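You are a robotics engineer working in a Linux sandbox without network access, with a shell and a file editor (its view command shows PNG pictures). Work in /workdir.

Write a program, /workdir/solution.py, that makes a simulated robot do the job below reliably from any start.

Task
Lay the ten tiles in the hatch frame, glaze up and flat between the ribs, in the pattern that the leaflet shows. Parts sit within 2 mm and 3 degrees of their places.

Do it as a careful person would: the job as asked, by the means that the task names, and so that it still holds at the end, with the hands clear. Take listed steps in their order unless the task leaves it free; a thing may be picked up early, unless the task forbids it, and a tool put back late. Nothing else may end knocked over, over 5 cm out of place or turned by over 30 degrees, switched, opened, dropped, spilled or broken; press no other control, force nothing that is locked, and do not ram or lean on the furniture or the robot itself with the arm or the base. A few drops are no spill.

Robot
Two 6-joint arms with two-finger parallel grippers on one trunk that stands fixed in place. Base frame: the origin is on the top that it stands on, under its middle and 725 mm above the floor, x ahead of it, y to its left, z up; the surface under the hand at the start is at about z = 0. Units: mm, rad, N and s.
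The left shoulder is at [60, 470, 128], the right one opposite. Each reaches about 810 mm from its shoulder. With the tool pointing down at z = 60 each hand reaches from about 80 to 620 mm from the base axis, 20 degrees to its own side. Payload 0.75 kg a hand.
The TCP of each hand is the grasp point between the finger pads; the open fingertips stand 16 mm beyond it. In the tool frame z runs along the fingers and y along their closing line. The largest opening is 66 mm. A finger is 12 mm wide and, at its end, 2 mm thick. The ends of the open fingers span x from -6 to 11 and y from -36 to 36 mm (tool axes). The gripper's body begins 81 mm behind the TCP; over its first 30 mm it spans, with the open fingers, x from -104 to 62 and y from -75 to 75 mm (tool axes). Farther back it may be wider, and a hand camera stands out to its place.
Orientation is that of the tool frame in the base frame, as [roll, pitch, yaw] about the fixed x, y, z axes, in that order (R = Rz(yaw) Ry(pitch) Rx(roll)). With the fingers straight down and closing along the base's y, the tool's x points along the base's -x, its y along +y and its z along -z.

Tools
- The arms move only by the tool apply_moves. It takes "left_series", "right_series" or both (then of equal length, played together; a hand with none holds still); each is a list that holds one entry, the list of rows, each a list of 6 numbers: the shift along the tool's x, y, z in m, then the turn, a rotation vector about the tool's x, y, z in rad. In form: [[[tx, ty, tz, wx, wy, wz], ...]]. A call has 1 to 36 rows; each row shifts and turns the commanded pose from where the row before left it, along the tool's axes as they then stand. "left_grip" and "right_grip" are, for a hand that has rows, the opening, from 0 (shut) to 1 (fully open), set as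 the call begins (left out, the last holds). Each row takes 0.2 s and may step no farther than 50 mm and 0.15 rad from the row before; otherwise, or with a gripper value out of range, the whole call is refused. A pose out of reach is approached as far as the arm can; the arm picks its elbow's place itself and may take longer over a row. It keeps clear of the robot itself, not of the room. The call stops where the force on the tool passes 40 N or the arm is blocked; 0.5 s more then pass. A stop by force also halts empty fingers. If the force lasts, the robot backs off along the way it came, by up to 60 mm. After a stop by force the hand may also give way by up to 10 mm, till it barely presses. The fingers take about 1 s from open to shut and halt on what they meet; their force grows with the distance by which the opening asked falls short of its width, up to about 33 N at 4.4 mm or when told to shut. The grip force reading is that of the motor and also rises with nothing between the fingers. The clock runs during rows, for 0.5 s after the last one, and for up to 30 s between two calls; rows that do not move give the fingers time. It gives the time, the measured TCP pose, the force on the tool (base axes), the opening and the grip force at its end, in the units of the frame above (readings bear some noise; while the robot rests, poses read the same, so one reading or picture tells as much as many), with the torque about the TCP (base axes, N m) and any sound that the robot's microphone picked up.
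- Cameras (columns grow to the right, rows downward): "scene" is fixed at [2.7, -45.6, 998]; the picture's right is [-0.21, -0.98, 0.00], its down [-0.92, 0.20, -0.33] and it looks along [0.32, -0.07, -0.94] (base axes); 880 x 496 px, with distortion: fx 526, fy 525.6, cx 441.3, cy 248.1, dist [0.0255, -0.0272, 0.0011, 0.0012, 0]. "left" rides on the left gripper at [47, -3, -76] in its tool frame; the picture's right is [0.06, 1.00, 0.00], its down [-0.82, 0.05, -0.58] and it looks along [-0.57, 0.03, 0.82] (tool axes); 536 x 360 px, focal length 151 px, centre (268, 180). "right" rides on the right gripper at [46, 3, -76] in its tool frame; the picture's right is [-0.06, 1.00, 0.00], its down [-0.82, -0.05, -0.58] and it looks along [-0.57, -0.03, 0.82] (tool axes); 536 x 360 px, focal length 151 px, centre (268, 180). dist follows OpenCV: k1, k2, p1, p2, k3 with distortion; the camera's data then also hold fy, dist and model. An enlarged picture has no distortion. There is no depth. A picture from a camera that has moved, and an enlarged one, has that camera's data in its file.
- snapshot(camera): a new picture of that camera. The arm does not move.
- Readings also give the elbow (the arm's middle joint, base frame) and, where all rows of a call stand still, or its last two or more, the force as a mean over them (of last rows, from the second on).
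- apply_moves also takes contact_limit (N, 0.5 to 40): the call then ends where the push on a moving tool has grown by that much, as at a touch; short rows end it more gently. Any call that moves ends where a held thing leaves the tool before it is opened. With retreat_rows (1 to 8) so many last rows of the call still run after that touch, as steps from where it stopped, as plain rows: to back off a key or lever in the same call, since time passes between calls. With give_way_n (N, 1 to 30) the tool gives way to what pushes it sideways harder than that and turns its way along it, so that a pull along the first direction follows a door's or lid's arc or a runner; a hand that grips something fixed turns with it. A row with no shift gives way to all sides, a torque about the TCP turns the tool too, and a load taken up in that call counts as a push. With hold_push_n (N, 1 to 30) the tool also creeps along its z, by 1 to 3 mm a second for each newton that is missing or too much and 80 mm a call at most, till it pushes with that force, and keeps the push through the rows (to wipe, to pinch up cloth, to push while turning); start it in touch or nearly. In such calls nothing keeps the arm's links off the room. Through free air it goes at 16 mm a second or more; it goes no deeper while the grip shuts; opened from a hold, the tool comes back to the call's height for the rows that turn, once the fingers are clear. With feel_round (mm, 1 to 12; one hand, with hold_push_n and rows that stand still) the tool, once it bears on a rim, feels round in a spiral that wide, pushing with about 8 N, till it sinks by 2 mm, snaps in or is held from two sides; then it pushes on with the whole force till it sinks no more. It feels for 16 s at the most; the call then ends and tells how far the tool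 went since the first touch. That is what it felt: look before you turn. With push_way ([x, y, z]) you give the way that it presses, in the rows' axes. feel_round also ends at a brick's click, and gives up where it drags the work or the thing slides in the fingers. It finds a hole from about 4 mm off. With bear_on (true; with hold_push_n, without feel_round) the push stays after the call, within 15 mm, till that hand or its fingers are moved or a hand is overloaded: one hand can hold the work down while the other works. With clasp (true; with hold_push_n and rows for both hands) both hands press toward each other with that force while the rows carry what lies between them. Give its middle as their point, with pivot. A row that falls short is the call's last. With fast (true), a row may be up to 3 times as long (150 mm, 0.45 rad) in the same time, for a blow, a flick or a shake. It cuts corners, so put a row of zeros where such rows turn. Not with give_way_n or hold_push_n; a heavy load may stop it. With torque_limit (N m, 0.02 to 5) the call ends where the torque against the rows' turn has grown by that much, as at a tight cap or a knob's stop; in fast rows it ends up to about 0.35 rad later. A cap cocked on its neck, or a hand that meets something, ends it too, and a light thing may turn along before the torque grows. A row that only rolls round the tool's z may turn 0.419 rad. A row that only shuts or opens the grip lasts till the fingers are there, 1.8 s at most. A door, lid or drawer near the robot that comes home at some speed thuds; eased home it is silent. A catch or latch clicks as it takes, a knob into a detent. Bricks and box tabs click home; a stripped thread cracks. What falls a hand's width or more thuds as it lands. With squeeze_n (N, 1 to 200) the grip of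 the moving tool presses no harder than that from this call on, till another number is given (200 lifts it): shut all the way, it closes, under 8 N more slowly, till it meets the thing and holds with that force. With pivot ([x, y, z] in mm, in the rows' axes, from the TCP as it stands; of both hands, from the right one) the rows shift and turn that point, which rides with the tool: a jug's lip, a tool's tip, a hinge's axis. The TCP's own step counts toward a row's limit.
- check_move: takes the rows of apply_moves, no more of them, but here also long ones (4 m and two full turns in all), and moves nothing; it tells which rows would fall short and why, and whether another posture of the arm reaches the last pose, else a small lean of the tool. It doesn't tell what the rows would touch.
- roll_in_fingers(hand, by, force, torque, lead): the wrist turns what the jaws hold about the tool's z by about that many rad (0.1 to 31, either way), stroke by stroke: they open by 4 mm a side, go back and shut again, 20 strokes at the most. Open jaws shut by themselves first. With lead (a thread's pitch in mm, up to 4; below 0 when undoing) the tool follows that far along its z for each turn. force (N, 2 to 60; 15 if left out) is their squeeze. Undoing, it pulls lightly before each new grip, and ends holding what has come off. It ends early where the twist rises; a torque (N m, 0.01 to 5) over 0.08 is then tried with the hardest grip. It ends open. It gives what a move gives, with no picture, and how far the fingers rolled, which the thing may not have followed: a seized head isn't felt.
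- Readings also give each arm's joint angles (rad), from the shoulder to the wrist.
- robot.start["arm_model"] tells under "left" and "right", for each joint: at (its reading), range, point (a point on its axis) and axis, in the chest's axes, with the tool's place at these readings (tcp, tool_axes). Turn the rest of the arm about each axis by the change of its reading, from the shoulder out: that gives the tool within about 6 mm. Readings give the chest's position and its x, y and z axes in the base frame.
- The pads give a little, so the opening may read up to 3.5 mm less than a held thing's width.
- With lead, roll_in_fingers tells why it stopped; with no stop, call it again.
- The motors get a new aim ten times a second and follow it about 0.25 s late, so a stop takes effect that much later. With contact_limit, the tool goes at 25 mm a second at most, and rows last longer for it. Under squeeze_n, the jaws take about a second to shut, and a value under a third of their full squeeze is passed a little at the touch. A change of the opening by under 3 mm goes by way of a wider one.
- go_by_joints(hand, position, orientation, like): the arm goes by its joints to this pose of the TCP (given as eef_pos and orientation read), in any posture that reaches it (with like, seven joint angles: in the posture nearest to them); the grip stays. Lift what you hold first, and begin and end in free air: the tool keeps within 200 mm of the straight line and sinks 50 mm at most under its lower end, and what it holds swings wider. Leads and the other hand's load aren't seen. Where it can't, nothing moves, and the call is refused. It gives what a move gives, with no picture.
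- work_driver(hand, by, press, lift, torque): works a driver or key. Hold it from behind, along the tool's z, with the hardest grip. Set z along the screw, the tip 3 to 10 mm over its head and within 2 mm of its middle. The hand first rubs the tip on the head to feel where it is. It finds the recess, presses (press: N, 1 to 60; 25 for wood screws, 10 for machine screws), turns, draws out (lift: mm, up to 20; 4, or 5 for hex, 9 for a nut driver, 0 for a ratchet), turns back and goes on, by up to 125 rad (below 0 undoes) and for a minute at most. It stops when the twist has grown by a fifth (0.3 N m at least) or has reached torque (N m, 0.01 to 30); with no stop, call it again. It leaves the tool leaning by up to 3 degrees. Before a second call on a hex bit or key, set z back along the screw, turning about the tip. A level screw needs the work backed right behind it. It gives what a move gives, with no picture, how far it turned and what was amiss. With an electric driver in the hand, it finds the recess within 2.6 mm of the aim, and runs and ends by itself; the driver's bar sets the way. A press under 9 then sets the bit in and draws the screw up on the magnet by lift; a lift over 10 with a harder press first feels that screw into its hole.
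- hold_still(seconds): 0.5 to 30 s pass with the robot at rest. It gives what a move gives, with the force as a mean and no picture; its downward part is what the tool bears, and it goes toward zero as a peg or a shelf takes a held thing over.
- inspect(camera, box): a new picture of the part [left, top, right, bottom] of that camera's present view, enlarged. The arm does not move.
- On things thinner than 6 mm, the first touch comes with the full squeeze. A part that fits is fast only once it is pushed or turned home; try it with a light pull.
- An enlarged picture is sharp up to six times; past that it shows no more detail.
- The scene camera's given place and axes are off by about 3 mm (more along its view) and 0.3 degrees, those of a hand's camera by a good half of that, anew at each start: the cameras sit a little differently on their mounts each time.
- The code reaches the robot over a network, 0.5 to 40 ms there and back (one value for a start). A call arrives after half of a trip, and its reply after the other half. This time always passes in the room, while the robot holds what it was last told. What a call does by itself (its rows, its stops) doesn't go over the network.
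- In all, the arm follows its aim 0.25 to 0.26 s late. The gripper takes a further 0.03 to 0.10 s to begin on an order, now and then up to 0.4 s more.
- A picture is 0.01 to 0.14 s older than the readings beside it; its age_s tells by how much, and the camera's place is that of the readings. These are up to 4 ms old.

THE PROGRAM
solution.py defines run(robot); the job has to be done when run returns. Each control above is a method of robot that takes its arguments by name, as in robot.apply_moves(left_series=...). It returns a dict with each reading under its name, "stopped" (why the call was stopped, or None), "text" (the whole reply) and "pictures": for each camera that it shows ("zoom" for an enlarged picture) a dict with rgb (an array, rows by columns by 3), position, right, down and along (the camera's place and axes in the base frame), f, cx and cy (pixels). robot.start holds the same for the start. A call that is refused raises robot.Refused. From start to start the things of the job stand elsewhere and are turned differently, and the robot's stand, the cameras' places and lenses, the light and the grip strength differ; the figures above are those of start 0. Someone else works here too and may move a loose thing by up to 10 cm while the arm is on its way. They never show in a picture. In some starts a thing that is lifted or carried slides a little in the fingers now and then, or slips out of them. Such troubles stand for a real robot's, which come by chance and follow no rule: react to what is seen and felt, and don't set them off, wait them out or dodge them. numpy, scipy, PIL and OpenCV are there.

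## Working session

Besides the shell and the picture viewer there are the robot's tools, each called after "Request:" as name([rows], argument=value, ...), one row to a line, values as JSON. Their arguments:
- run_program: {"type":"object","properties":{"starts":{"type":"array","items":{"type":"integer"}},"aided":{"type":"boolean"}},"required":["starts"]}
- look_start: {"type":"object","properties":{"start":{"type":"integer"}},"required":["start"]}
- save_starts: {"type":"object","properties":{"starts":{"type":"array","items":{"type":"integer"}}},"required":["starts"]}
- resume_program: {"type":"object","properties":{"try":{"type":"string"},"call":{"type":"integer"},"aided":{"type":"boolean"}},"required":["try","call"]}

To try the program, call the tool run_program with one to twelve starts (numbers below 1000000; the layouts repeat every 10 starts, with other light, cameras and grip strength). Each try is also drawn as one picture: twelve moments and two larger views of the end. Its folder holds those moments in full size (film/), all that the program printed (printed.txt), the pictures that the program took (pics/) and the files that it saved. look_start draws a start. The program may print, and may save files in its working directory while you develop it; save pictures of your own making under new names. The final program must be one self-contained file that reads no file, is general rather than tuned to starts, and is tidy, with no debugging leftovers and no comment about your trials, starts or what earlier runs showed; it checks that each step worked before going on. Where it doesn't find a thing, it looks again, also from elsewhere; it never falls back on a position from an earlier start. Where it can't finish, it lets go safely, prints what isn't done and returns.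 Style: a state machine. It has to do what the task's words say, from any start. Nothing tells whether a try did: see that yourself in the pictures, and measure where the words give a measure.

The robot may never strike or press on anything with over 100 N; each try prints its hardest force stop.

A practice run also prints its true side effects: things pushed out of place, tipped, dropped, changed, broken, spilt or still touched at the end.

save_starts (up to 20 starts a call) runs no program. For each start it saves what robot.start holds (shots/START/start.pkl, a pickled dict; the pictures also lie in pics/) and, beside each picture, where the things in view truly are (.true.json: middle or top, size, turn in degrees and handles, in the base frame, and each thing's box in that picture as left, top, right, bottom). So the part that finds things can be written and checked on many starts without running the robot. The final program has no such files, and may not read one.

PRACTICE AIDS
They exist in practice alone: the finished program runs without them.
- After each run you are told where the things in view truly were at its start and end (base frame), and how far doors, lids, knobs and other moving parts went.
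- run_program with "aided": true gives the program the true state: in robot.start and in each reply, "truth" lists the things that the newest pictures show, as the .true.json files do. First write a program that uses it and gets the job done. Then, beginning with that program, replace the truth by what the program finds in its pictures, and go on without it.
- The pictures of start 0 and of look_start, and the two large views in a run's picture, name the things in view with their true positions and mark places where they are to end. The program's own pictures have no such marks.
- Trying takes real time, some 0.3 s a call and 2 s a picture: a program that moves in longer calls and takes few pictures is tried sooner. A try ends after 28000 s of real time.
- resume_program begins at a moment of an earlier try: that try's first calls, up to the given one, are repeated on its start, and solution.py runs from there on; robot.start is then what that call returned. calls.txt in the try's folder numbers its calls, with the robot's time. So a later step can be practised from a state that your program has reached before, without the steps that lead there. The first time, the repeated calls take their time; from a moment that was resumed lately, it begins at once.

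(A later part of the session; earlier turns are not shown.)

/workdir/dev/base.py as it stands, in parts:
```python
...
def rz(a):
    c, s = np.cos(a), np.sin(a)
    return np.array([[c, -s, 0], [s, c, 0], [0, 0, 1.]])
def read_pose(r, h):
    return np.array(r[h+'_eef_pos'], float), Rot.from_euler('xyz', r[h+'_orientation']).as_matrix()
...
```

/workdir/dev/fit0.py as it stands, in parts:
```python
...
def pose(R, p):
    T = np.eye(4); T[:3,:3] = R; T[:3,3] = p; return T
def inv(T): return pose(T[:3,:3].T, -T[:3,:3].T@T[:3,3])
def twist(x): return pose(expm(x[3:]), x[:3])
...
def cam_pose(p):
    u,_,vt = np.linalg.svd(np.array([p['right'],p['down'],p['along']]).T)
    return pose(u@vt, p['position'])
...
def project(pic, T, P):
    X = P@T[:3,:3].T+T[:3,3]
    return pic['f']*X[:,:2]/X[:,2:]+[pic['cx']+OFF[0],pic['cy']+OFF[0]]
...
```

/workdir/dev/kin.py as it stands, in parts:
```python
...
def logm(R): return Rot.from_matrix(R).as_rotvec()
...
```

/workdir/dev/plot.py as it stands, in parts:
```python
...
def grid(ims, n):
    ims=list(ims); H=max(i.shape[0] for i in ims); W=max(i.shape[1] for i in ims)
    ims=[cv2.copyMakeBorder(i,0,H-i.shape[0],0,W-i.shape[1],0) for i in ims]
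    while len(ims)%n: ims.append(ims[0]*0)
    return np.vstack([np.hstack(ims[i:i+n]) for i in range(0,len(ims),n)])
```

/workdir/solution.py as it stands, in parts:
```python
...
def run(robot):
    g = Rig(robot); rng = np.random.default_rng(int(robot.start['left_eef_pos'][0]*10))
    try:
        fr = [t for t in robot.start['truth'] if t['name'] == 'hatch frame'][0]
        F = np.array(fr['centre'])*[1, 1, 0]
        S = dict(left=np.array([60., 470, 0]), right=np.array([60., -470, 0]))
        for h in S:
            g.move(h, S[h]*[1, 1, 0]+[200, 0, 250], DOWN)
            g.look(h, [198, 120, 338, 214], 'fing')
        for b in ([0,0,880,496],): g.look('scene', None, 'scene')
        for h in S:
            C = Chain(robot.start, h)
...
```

```bash
cd /workdir && cat > dev/leaf.py <<'EOF'
import json,pickle,numpy as np,cv2,glob
from plot import grid
from base import rz
ims=[]
for s in range(20):
    st=pickle.load(open(f'shots/{s}/start.pkl','rb')); p=st['pictures']['scene']
    t=[t for f in glob.glob(f'shots/{s}/pics/*.true.json') for t in json.load(open(f))['things'] if t['name']=='leaflet'][0]
    R=rz(np.radians(t['yaw'])); c=np.array(t['centre'])*[1,1,0]
    u,v=np.meshgrid(np.linspace(-10,230,300),np.linspace(310,-10,400))
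    P=c+np.stack([u,-96+v*np.sin(.47),v*np.cos(.47)],-1)@R.T
    X=(P-p['position'])@np.array([p['right'],p['down'],p['along']]).T
    K=np.array([[p['f'],0,p['cx']],[0,p.get('fy',p['f']),p['cy']],[0,0,1]])
    uv=cv2.projectPoints(X.reshape(-1,3),np.zeros(3),np.zeros(3),K,np.array(p.get('dist',np.zeros(5))))[0].reshape(400,300,2).astype(np.float32)
    im=cv2.remap(p['rgb'][...,::-1].copy(),uv,None,cv2.INTER_CUBIC)[200:,110:].copy()
    cv2.putText(im,str(s),(3,16),0,.6,(0,0,255),2); ims.append(im); print(s,p.get('model'),end='; ')
cv2.imwrite('v/a.png',grid(ims,10))
EOF
python3 dev/leaf.py
```

```text
0 radial; 1 radial; 2 radial; 3 radial; 4 radial; 5 radial; 6 radial; 7 radial; 8 radial; 9 radial; 10 radial; 11 radial; 12 radial; 13 radial; 14 radial; 15 radial; 16 radial; 17 radial; 18 radial; 19 radial; 
```

View /workdir/v/a.png

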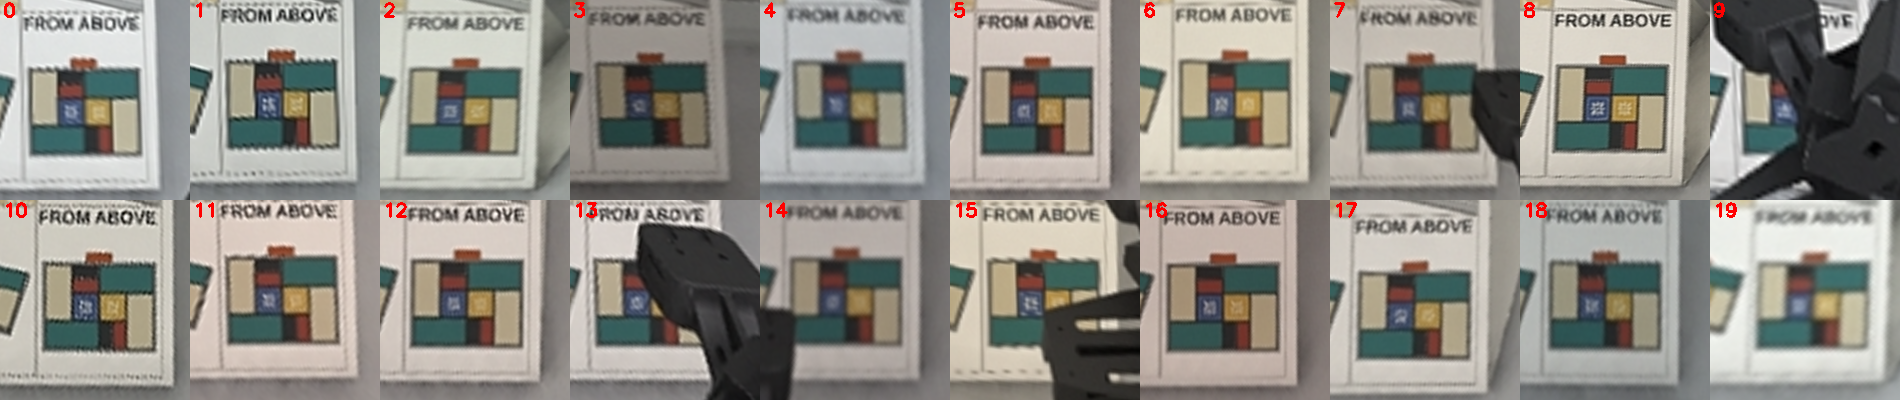

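```bash
cd /workdir && cat > dev/an7.py <<'EOF'
import pickle
from fit0 import *; from plot import *; from base import read_pose
np.set_printoptions(precision=2, suppress=True, linewidth=200)
ims=[]
for s in (4,12,23,36):
    L=pickle.load(open(f'runs/007_start{s}/log.pkl','rb'))
    for k,a,r,cmd in L:
        if k=='move': last=r
        if k=='look' and a['tag'] in('fing','fing2'):
            h=a['cam']; pic=r['pictures']['zoom']; p,R=read_pose(last,h); M=inv(pose(R,p))@cam_pose(pic)
            gap=last[h+'_finger_gap']; print(s,h,gap,M[:3,3],pic['f'],pic['cx'],pic['cy'],pic['rgb'].shape)
            im=pic['rgb'][...,::-1].copy(); im=(255*(im/255.)**.6).astype(np.uint8)
            for y in(-gap/2,gap/2):
                for x in (-6,6):
                    u=project(pic,inv(M),np.array([[x,y,16.]]))[0]; cv2.circle(im,tuple(int(round(v)) for v in u),2,(0,0,255),-1)
            ims.append(cv2.resize(im,None,fx=.85,fy=.85,interpolation=cv2.INTER_AREA))
cv2.imwrite('v/a.png',grid(ims,4))
EOF
python3 dev/an7.py
```

```text
4 left 65.8 [ 47.37  -1.84 -74.97] 578.9 268.0 229.8 (360, 536, 3)
4 right 66.0 [ 46.52   3.44 -74.63] 578.9 268.0 229.8 (360, 536, 3)
4 right 49.8 [ 46.45   3.71 -74.51] 578.9 268.0 229.8 (360, 536, 3)
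4 right 22.6 [ 46.55   3.71 -74.5 ] 578.9 268.0 229.8 (360, 536, 3)
12 left 66.1 [ 45.52  -2.04 -74.72] 578.9 268.0 229.8 (360, 536, 3)
12 right 66.1 [ 46.75   0.55 -75.13] 578.9 268.0 229.8 (360, 536, 3)
12 right 49.8 [ 46.63   1.12 -75.47] 578.9 268.0 229.8 (360, 536, 3)
12 right 22.7 [ 46.63   1.01 -75.37] 578.9 268.0 229.8 (360, 536, 3)
23 left 66.0 [ 45.07  -1.56 -74.64] 578.9 268.0 229.8 (360, 536, 3)
23 right 66.0 [ 46.21   0.15 -74.95] 578.9 268.0 229.8 (360, 536, 3)
23 right 49.9 [ 46.15   0.77 -75.3 ] 578.9 268.0 229.8 (360, 536, 3)
23 right 23.1 [ 46.05   0.77 -75.3 ] 578.9 268.0 229.8 (360, 536, 3)
36 left 66.2 [ 46.2   -1.29 -74.89] 578.9 268.0 229.8 (360, 536, 3)
36 right 65.9 [ 45.02   1.86 -75.62] 578.9 268.0 229.8 (360, 536, 3)
36 right 50.3 [ 44.78   1.92 -75.45] 578.9 268.0 229.8 (360, 536, 3)
36 right 23.0 [ 44.78   1.82 -75.36] 578.9 268.0 229.8 (360, 536, 3)
```

View /workdir/v/a.png

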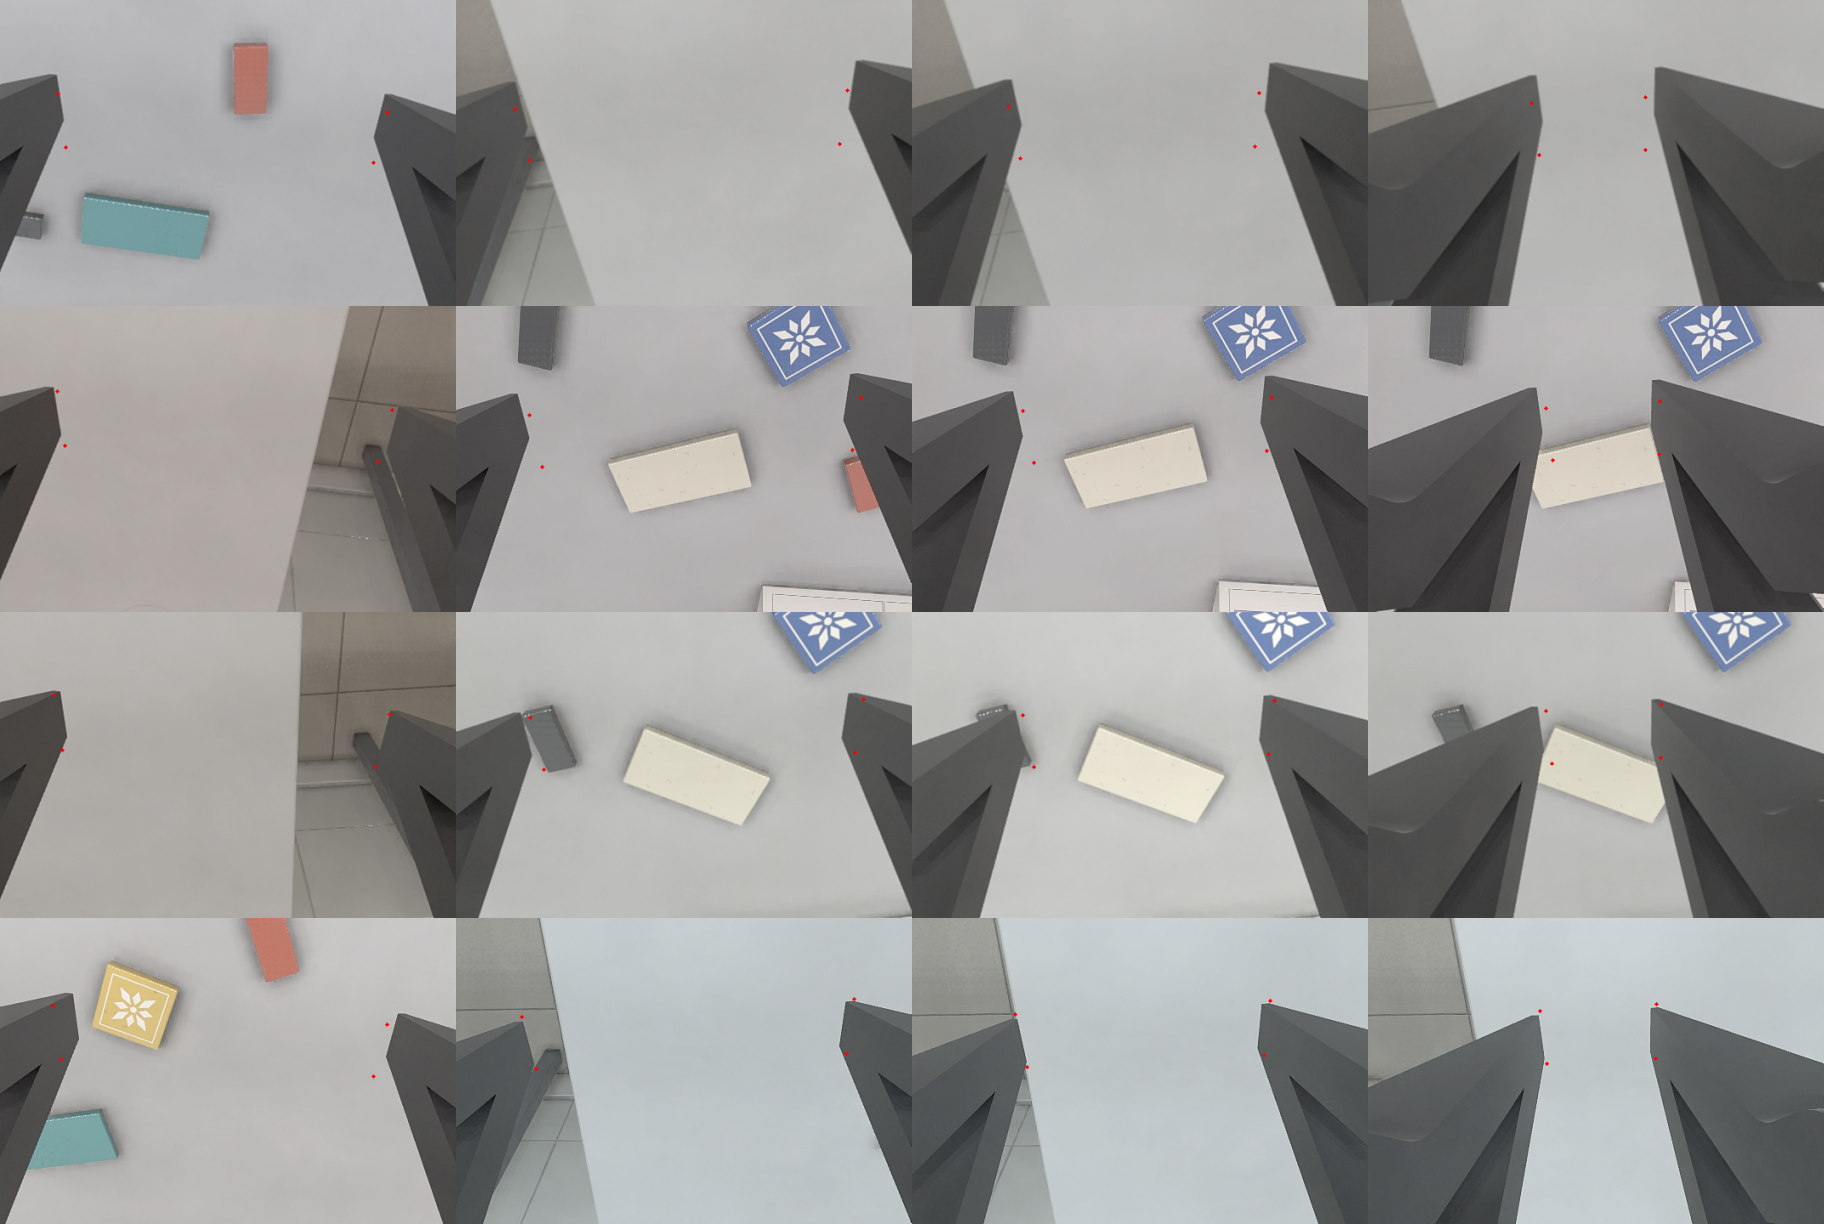

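```bash
cd /workdir && cat > dev/an7.py <<'EOF'
import pickle
from fit0 import *; from plot import *; from base import read_pose
from scipy.optimize import least_squares
np.set_printoptions(precision=2, suppress=True, linewidth=200)
data=[];keys=[];Ms={}
for s in (4,12,23,36):
    L=pickle.load(open(f'runs/007_start{s}/log.pkl','rb')); st=L[0][2]
    for k,a,r,cmd in L:
        if k=='move': last=r
        if k=='look' and a['tag'] in('fing','fing2'):
            h=a['cam']; pic=r['pictures']['zoom']; M=inv(pose(*read_pose(st,h)[::-1]))@cam_pose(st['pictures'][h])
            if (s,h) not in keys: keys.append((s,h)); Ms[s,h]=M; print(s,h,M[:3,3],np.degrees(logm(M[:3,:3])),[kk for kk in r if kk!='pictures'] if len(keys)==1 else '')
            gap=last[h+'_finger_gap']; gap=66 if gap>65 else gap
            g=pic['rgb'].astype(np.float32).mean(2); big=cv2.resize(g,None,fx=4,fy=4,interpolation=cv2.INTER_LINEAR)
            th=(np.median(g)+35)/2 if gap>40 else (np.percentile(g,75)+35)/2
            cs=cv2.findContours((big<th).astype(np.uint8),cv2.RETR_EXTERNAL,cv2.CHAIN_APPROX_NONE)[0]
            pts=np.vstack([c[::8,0] for c in cs if len(c)>1000]); pts=(pts+.5)/4-.5
            pts=pts[(pts>3).all(1)&(pts<[532,356]).all(1)]
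            data.append((keys.index((s,h)),pic,gap,pts))
def poly(m,gap,sg):
    return np.array([[m[0],sg*(gap/2+m[1]),-10],[-m[2],sg*(gap/2+m[3]),16],[-m[2],sg*gap/2,16],[m[2],sg*gap/2,16],[m[4],sg*(gap/2+m[5]),-20]])
def dist(u,pts):
    d=[]
    for a,b in zip(u[:-1],u[1:]):
        t=np.clip((pts-a)@(b-a)/((b-a)@(b-a)),0,1); d.append(np.linalg.norm(pts-a-t[:,None]*(b-a),axis=1))
    return np.min(d,0)
def res(x,c=None):
    out=[]
    for k,pic,gap,pts in data:
        T=inv(Ms[keys[k]]@twist(x[6+6*k:12+6*k]))
        out.append(np.minimum(*[dist(project(pic,T,poly(x[:6],gap,sg)),pts) for sg in(-1,1)]))
    return out
sig=np.r_[20,20,2,2,10,2,np.tile([2,2,2,.003,.003,.003],len(keys))]; x0=np.r_[-6,15,5,1.5,12,0,np.zeros(6*len(keys))]; x=x0.copy()
for c in (20,8,3,1,.7):
    x=least_squares(lambda x:np.r_[np.concatenate([np.sqrt(np.log1p((r/c)**2))*np.sign(r)*.4 for r in res(x)]),(x-x0)/sig],x,x_scale=sig,max_nfev=25).x
print(x[:6]); X=x[6:].reshape(-1,6)
for k,key in enumerate(keys): print(key,Ms[key][:3,:3]@X[k,:3],np.degrees(X[k,3:]))
print([np.median(r).round(2) for r in res(x)])
ims=[]
for k,pic,gap,pts in data:
    T=inv(Ms[keys[k]]@twist(X[k])); im=(255*(pic['rgb'][...,::-1]/255.)**.6).astype(np.uint8).copy()
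    for sg in(-1,1): cv2.polylines(im,[np.round(project(pic,T,poly(x[:6],gap,sg))*16).astype(np.int32)],False,(0,0,255),1,cv2.LINE_AA,4)
    ims.append(im)
cv2.imwrite('v/a.png',grid([ims[i] for i in (0,2,3,5,6,15)],3))
EOF
time python3 dev/an7.py
```

```text
4 left [ 46.72  -2.06 -74.89] [-28.03 -26.41  83.63] ['stopped', 'text', '3.83 times; it has an f, cx and cy of its own', 'truth']
4 right [ 47.02   3.73 -74.63] [-26.87 -28.57  90.23] 
12 left [ 45.15  -2.6  -74.89] [-28.09 -26.36  83.68] 
12 right [ 46.53   0.95 -75.48] [-26.91 -28.43  90.13] 
23 left [ 45.12  -2.36 -74.42] [-28.16 -26.49  83.63] 
23 right [ 46.57   1.   -74.99] [-27.   -28.56  90.17] 
36 left [ 46.32  -1.88 -74.99] [-28.1  -26.46  83.54] 
36 right [ 45.37   2.21 -75.42] [-26.94 -28.55  90.11] 
[-34.65  11.04  25.06   8.28   8.02  14.81]
(4, 'left') [-6.93  0.75 -2.69] [-0.12 -0.1   0.3 ]
(4, 'right') [-5.38 -1.18 -0.61] [-0.04 -0.32  0.53]
(12, 'left') [  2.26   4.95 -11.82] [-0.06  0.08 -0.  ]
(12, 'right') [ -4.43   5.56 -11.74] [-0.16 -0.07  0.1 ]
(23, 'left') [ 3.35 10.81 -6.67] [0.01 0.12 0.07]
(23, 'right') [-5.35  0.94 -1.98] [-0.13  0.41 -0.54]
(36, 'left') [-5.58 -3.29 -0.14] [ 0.03 -0.03 -0.06]
(36, 'right') [ 1.9   0.53 -2.57] [ 0.07  0.02 -0.11]
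[np.float64(19.82), np.float64(11.68), np.float64(7.09), np.float64(17.41), np.float64(16.36), np.float64(37.57), np.float64(22.84), np.float64(14.66), np.float64(26.63), np.float64(6.75), np.float64(8.96), np.float64(16.16), np.float64(6.43), np.float64(18.99), np.float64(3.84), np.float64(21.98)]
real	1m2.096s
user	1m23.898s
sys	0m0.263s
```

```bash
cd /workdir && cat > dev/an7.py <<'EOF'
import pickle
from fit0 import *; from plot import *; from base import read_pose
np.set_printoptions(precision=1, suppress=True, linewidth=200)
ims=[]
for s in (36,):
    L=pickle.load(open(f'runs/007_start{s}/log.pkl','rb')); st=L[0][2]
    for k,a,r,cmd in L:
        if k=='move': last=r
        if k=='look' and a['tag'] in('fing','fing2','grip') and a['cam']=='right':
            h=a['cam']; pic=list(r['pictures'].values())[0]; M=inv(pose(*read_pose(st,h)[::-1]))@cam_pose(st['pictures'][h])
            gap=last[h+'_finger_gap']; g=pic['rgb'].astype(np.float32).mean(2); big=cv2.resize(g,None,fx=4,fy=4,interpolation=cv2.INTER_LINEAR)
            im=(255*(pic['rgb'][...,::-1]/255.)**.6).astype(np.uint8).copy()
            if a['tag']=='grip': ims.append(im); continue
            cs=cv2.findContours((big<110).astype(np.uint8),cv2.RETR_EXTERNAL,cv2.CHAIN_APPROX_NONE)[0]
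            print('gap',gap)
            for c in cs:
                if len(c)<1000: continue
                v=(cv2.approxPolyDP(c,3,True)[:,0]+.5)/4-.5
                d=np.c_[(v-[pic['cx']-.5,pic['cy']-.5])/pic['f'],np.ones(len(v))]@M[:3,:3].T
                sg=np.sign(d[:,1].mean()); P=M[:3,3]+d*((sg*gap/2-M[1,3])/d[:,1])[:,None]; Q=M[:3,3]+d*((16-M[2,3])/d[:,2])[:,None]
                print(np.c_[v,P,Q])
                for u in v: cv2.circle(im,tuple(int(round(t)) for t in u),2,(0,0,255),-1)
            ims.append(im)
cv2.imwrite('v/a.png',grid(ims,3))
EOF
time python3 dev/an7.py
```

```text
gap 65.9
[[458.1  97.9   4.3  33.   19.8   6.   31.7  16. ]
 [450.6 151.4  -6.1  33.   19.9  -4.   31.7  16. ]
 [535.4 358.4 -12.3  33.  -24.7 -58.6  57.6  16. ]
 [535.4 112.6  14.7  33.   -9.9   2.5  45.1  16. ]
 [522.9 110.6  13.4  33.   -6.4   3.   42.9  16. ]
 [469.6  97.6   6.7  33.   14.    5.9  33.6  16. ]]
[[ -0.4  -0.4  28.8 ...  25.8 -39.4  16. ]
 [ -0.4   6.6  28.1 ...  24.8 -39.8  16. ]
 [  1.4   5.4  28.1 ...  24.9 -39.4  16. ]
 ...
 [ 14.1   3.6  27.4 ...  25.1 -37.4  16. ]
 [  8.9   1.6  28.  ...  25.4 -38.1  16. ]
 [  8.9  -0.4  28.2 ...  25.7 -38.   16. ]]
gap 50.3
[[411.1 100.6   3.7  25.1  21.1   5.9  23.9  16. ]
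 [405.9 152.6  -6.8  25.1  21.5  -3.8  23.8  16. ]
 [477.4 359.4 -10.9  25.1 -25.7 -58.2  44.4  16. ]
 [535.4 359.4   2.3  25.1 -37.6 -59.   57.7  16. ]
 [535.4 130.6  21.1  25.1 -27.3  -0.8  45.8  16. ]
 [420.1  99.9   6.5  25.1  14.9   6.   25.4  16. ]]
[[ 97.6  -0.4  24.5 ...  24.9 -24.7  16. ]
 [ 94.4  -0.4  24.9 ...  24.9 -25.2  16. ]
 [ 94.1   1.9  24.7 ...  24.6 -25.3  16. ]
 ...
 [107.9  44.4  17.6 ...  18.2 -24.6  16. ]
 [106.9  42.6  18.  ...  18.4 -24.7  16. ]
 [105.9  43.9  18.  ...  18.3 -24.9  16. ]]
gap 23.0
[[332.6 105.6   2.9  11.5  22.7   5.8  10.9  16. ]
 [331.6 158.4  -8.5  11.5  24.   -4.2  10.7  16. ]
 [381.4 359.4  -1.6  11.5 -33.4 -56.9  22.4  16. ]
 [535.4 359.4  27.9  11.5 -60.1 -59.   57.7  16. ]
 [535.4 170.9  34.2  11.5 -56.6  -8.9  47.4  16. ]
 [341.4 104.6   9.1  11.5   8.5   5.9  12.3  16. ]]
[[ 97.4  -0.4  35.  ...  24.9 -24.7  16. ]
 [ 94.4   0.4  35.1 ...  24.8 -25.2  16. ]
 [100.4  28.9  33.  ...  20.6 -25.2  16. ]
 ...
 [109.1  50.6  30.9 ...  17.2 -24.6  16. ]
 [107.9  44.1  31.5 ...  18.2 -24.6  16. ]
 [107.1  47.9  31.3 ...  17.6 -24.8  16. ]]
real	0m0.787s
user	0m0.777s
sys	0m0.143s
```

View /workdir/v/a.png

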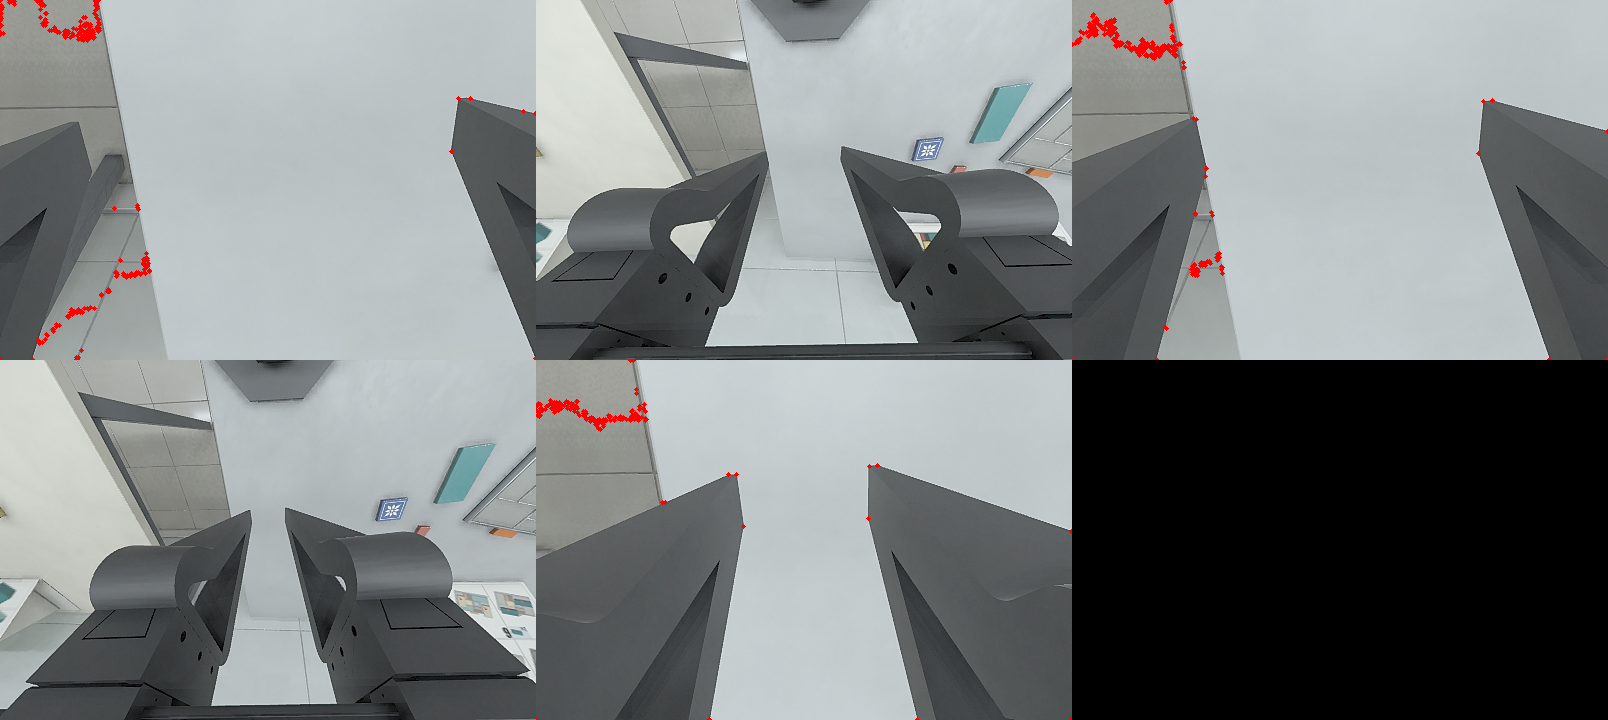

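```bash
cd /workdir
cat > dev/t.py <<'EOF'
import pickle
from fit0 import *; from plot import *
ims=[]
for run in ('004_start7','006_start7'):
    L=pickle.load(open(f'runs/{run}/log.pkl','rb'))
    for k,a,r,cmd in L:
        if k=='look' and a['tag'] in ('tile','tiled','side'):
            pic=list(r['pictures'].values())[0]; print(run,a['tag'],a['box'],cmd[a['cam']][0].round()); ims.append(pic['rgb'][...,::-1])
cv2.imwrite('v/a.png',grid(ims[:12],3))
EOF
python3 dev/t.py
```

```text
006_start7 tile [103, 0, 433, 222] [ 277. -271.   60.]
006_start7 tiled [208, 110, 328, 190] [ 277. -271.   60.]
006_start7 tile [103, 0, 433, 222] [ 235. -362.   60.]
006_start7 tiled [208, 110, 328, 190] [ 235. -362.   60.]
006_start7 tile [103, 0, 433, 222] [ 433. -230.   60.]
006_start7 tiled [208, 110, 328, 190] [ 433. -230.   60.]
006_start7 tile [103, 0, 433, 222] [ 330. -384.   60.]
006_start7 tiled [208, 110, 328, 190] [ 330. -384.   60.]
006_start7 tile [103, 0, 433, 222] [ 443. -409.   60.]
006_start7 tiled [208, 110, 328, 190] [ 443. -409.   60.]Traceback (most recent call last):
  File "/workdir/dev/t.py", line 8, in <module>
    pic=list(r['pictures'].values())[0]; print(run,a['tag'],a['box'],cmd[a['cam']][0].round()); ims.append(pic['rgb'][...,::-1])
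                                                                     ~~~^^^^^^^^^^
KeyError: 'scene'
```

```bash
cd /workdir && sed -i "s/('tile','tiled','side')/('tile','tiled')/" dev/t.py && python3 dev/t.py >/dev/null && echo ok
```

```text
ok
```

View /workdir/v/a.png

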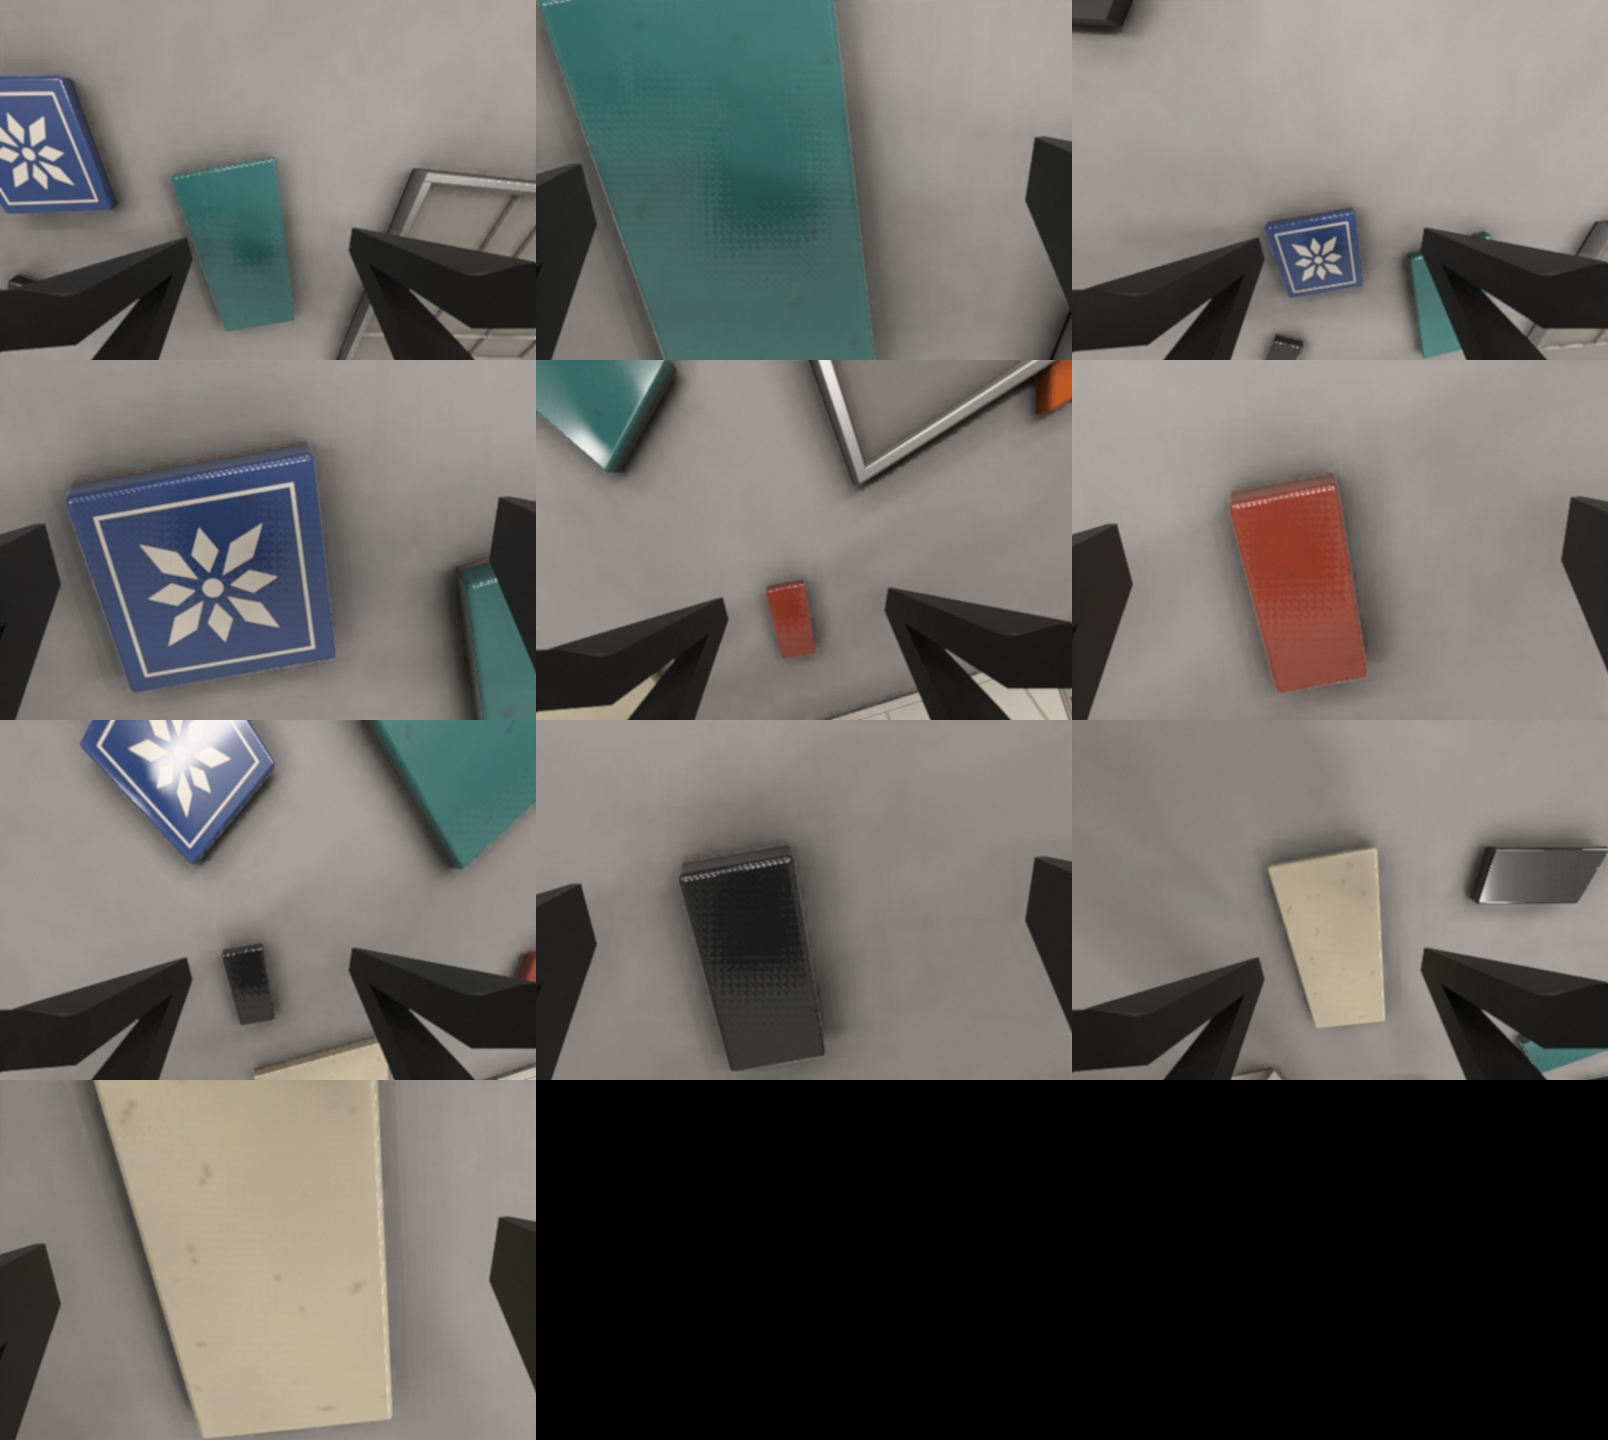

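```bash
cd /workdir && mkdir -p src && cat > src/a_geom.py <<'EOF'
"""Lays ten tiles in the hatch frame in the leaflet's pattern.

The scene camera tells roughly where things lie. Every grasp and every release is then aimed with
the hand's own camera, by fitting the known outlines of tile, frame and fingers to its pictures.
Units: mm, rad, s. Poses are 4 x 4 matrices; a twist is [shift, rotation vector].
"""
from collections import namedtuple

import cv2
import numpy as np
from scipy.ndimage import gaussian_filter1d
from scipy.spatial.transform import Rotation

# ---------------------------------------------------------------- the job

# Tile and frame axes: origin under the middle, x along the long side, z up.
# The frame's y points to its orange tab.
THICK = 10.0
SIZES = {"yellow": (49, 49), "blue": (49, 49), "black": (49, 23), "red": (49, 23),
         "teal": (101, 49), "cream": (101, 49)}
FLOOR, RIDGE, RIM = 8.4, 12.0, 13.4
INNER = (103.1, 77.1)
OUTER = (109.0, 83.0)
RIBS = [((-52, -26), (-52, 78)), ((0, -78), (0, 78)), ((52, -78), (52, 26)),
        ((26, -78), (26, -26)), ((-52, 26), (104, 26)), ((-104, -26), (52, -26)),
        ((-52, 52), (0, 52))]

# The places, in the leaflet's order.
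Slot = namedtuple("Slot", "colour x y yaw")
QUARTER = np.pi / 2
SLOTS = [Slot("yellow", 26, 0, 0), Slot("blue", -26, 0, 0),
         Slot("black", -26, 65, 0), Slot("red", -26, 39, 0),
         Slot("red", 39, -52, QUARTER), Slot("black", 13, -52, QUARTER),
         Slot("teal", 52, 52, 0), Slot("teal", -52, -52, 0),
         Slot("cream", -78, 26, QUARTER), Slot("cream", 78, -26, QUARTER)]


# ---------------------------------------------------------------- poses

def turn(vector):
    return Rotation.from_rotvec(vector).as_matrix()


def turn_of(matrix):
    return Rotation.from_matrix(matrix).as_rotvec()


def pose(position=(0, 0, 0), rotation=np.eye(3)):
    T = np.eye(4)
    T[:3, :3], T[:3, 3] = rotation, position
    return T


def flat(x, y, yaw, z=0.0):
    return pose((x, y, z), turn((0, 0, yaw)))


def raised(T, height):
    return pose((0, 0, height)) @ T


def inverse(T):
    return pose(-T[:3, :3].T @ T[:3, 3], T[:3, :3].T)


def twist(x):
    return pose(x[:3], turn(x[3:]))


def twist_of(T):
    return np.r_[T[:3, 3], turn_of(T[:3, :3])]


def carry(T, points):
    return np.asarray(points, float) @ T[:3, :3].T + T[:3, 3]


def yaw_of(T):
    return np.arctan2(T[1, 0], T[0, 0])


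def apart(A, B):
    """Distance of two poses, seen from above."""
    return np.linalg.norm(A[:2, 3] - B[:2, 3])


def slot_pose(slot):
    return flat(slot.x, slot.y, slot.yaw, FLOOR)


def corners(half, z=0.0):
    return np.array([[a * half[0], b * half[1], z] for a, b in ((-1, -1), (1, -1), (1, 1), (-1, 1))])


def outline(half, z=0.0):
    points = corners(half, z)
    return list(zip(points, np.roll(points, -1, 0)))


def along(segments, step, inset=0.0):
    """Evenly spaced points on line segments, with the segments' directions."""
    points, ways = [], []
    for a, b in segments:
        a, b = np.array(a, float), np.array(b, float)
        way = (b - a) / np.linalg.norm(b - a)
        a, b = a + inset * way, b - inset * way
        count = max(1, round(np.linalg.norm(b - a) / step))
        points += [a + (b - a) * (k + 0.5) / count for k in range(count)]
        ways += [way] * count
    return np.array(points), np.array(ways)


# ---------------------------------------------------------------- pictures

class Picture:
    """A picture with its lens. `hidden` marks the pixels that the fingers cover."""

    def __init__(self, data):
        self.rgb = np.asarray(data["rgb"], np.float32)
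        self.f = np.array([data["f"], data.get("fy", data["f"])])
        self.centre = np.array([data["cx"], data["cy"]]) - 0.5
        self.dist = data.get("dist")
        u, _, vt = np.linalg.svd(np.array([data["right"], data["down"], data["along"]]).T)
        self.place = pose(data["position"], u @ vt)
        self.hidden = np.zeros(self.rgb.shape[:2], bool)

    def project(self, T, points):
        """Pixels of the points of a thing whose pose in the camera's axes is T."""
        X = carry(T, points)
        u = np.clip(X[..., :2] / np.maximum(X[..., 2:], 1.0), -8, 8)
        if self.dist is not None:
            k1, k2, p1, p2, k3 = self.dist
            x, y = u[..., 0], u[..., 1]
            r2 = x * x + y * y
            held = np.minimum(r2, 1.5)
            gain = 1 + held * (k1 + held * (k2 + held * k3))
            u = np.stack([x * gain + 2 * p1 * x * y + p2 * (r2 + 2 * x * x),
                          y * gain + 2 * p2 * x * y + p1 * (r2 + 2 * y * y)], -1)
        return u * self.f + self.centre

    def sample(self, pixels):
        """Colours at a 2-d array of pixels; NaN where nothing is seen."""
        image = np.where(self.hidden[..., None], np.float32(np.nan), self.rgb)
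        return cv2.remap(image, pixels.astype(np.float32), None, cv2.INTER_LINEAR,
                         borderMode=cv2.BORDER_CONSTANT, borderValue=(np.nan,) * 3)
EOF
cat > dev/data.py <<'EOF'
import json,pickle,glob,numpy as np,sys,os,types
def load(parts=None):
    m=types.ModuleType('sol')
    for f in sorted(glob.glob('/workdir/src/[a-y]_*.py')):
        exec(compile(open(f).read(),f,'exec'),m.__dict__)
    return m
def truth(s):
    T={}
    for f in glob.glob(f'/workdir/shots/{s%10}/pics/*.true.json')+glob.glob(f'/workdir/shots/{s%10+10}/pics/*.true.json'):
        for t in json.load(open(f))['things']: T[t['name'],tuple(np.round(np.array(t['centre'])/10))]=t
    return list(T.values())
def start(s): return pickle.load(open(f'/workdir/shots/{s}/start.pkl','rb'))
def log(run): return pickle.load(open(f'/workdir/runs/{run}/log.pkl','rb'))
EOF
cat > dev/t.py <<'EOF'
from data import *; from plot import *
S=load(); globals().update(S.__dict__)
np.set_printoptions(precision=2, suppress=True, linewidth=200)
im=np.full((900,1500,3),255,np.uint8)
for s in range(20):
    p=Picture(start(s)['pictures']['scene']); T=inverse(p.place); tr=truth(s)
    print(s,len(tr),end=' | ')
    X,Y=np.meshgrid(np.arange(150,520,5),np.arange(-500,400,5)); c=p.sample(p.project(T,np.dstack([X,Y,0*X]))).reshape(-1,3); c=c[np.isfinite(c[:,0])]
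    c=c[c.mean(1)>np.percentile(c.mean(1),40)]; tab=np.median(c,0); print(tab,end=' ')
    for t in tr:
        if 'tile' in t['name']: W=flat(*t['centre'][:2],np.radians(t['yaw'])); h=np.array(t['size'][:2])/2-5; z=10
        elif 'frame' in t['name']: W=flat(*t['centre'][:2],np.radians(t['yaw']))@pose((0,84,0)); h=[14,3]; z=8
        else: continue
        X,Y=np.meshgrid(np.linspace(-h[0],h[0],9),np.linspace(-h[1],h[1],9)); c=p.sample(p.project(T@W,np.dstack([X,Y,0*X+z]))).reshape(-1,3)
        c=np.median(c,0)
        if not np.isfinite(c).all(): print('out',end=' '); continue
        l=np.log(c/tab); col=tuple(int(v) for v in (c/tab*170)[::-1].clip(0,255))
        a,b,v=l[0]-l[1],l[2]-l[1],l.mean()
        mk={'long tile':0,'square tile':4,'narrow tile':1,'hatch frame':5}[t['name']]
        cv2.drawMarker(im,(int(450+a*300),int(450-b*300)),col,mk,10,2); cv2.drawMarker(im,(int(1200+(a-b)*130),int(150-v*300)),col,mk,10,2)
for k in np.arange(-1.25,1.3,.25):
    cv2.putText(im,'%.2f'%k,(int(440+k*300),890),0,.4,(0,0,0)); cv2.putText(im,'%.2f'%k,(0,int(454-k*300)),0,.4,(0,0,0)); cv2.putText(im,'%.2f'%(k-1),(900,int(154-(k-1)*300)),0,.4,(0,0,0))
cv2.line(im,(450,0),(450,900),(200,200,200)); cv2.line(im,(0,450),(900,450),(200,200,200)); cv2.line(im,(1200,0),(1200,900),(200,200,200))
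cv2.imwrite('v/a.png',im)
EOF
python3 dev/t.py
```

```text
0 12 | [160.43 164.74 168.65] 1 12 | [150.91 155.82 156.25] 2 12 | [155.25 160.02 156.56] 3 12 | [109.15 106.95 104.88] 4 12 | [141.49 146.85 152.37] 5 12 | [153.13 146.28 144.29] 6 12 | [170.36 167.19 158.44] 7 12 | [144.98 142.48 139.  ] 8 12 | [166.11 164.45 160.  ] 9 12 | [166.71 169.48 173.78] 10 12 | [148.5  148.22 144.75] 11 12 | [160.69 152.05 148.34] 12 12 | [155.   149.82 147.56] 13 12 | [154.84 152.42 152.83] 14 12 | [139.5  135.76 135.31] 15 12 | [168.27 161.91 151.25] 16 12 | [144.   134.44 131.  ] 17 12 | [154.98 153.5  151.23] 18 12 | [137.22 141.62 143.52] 19 12 | [174.62 179.59 179.71] 
```

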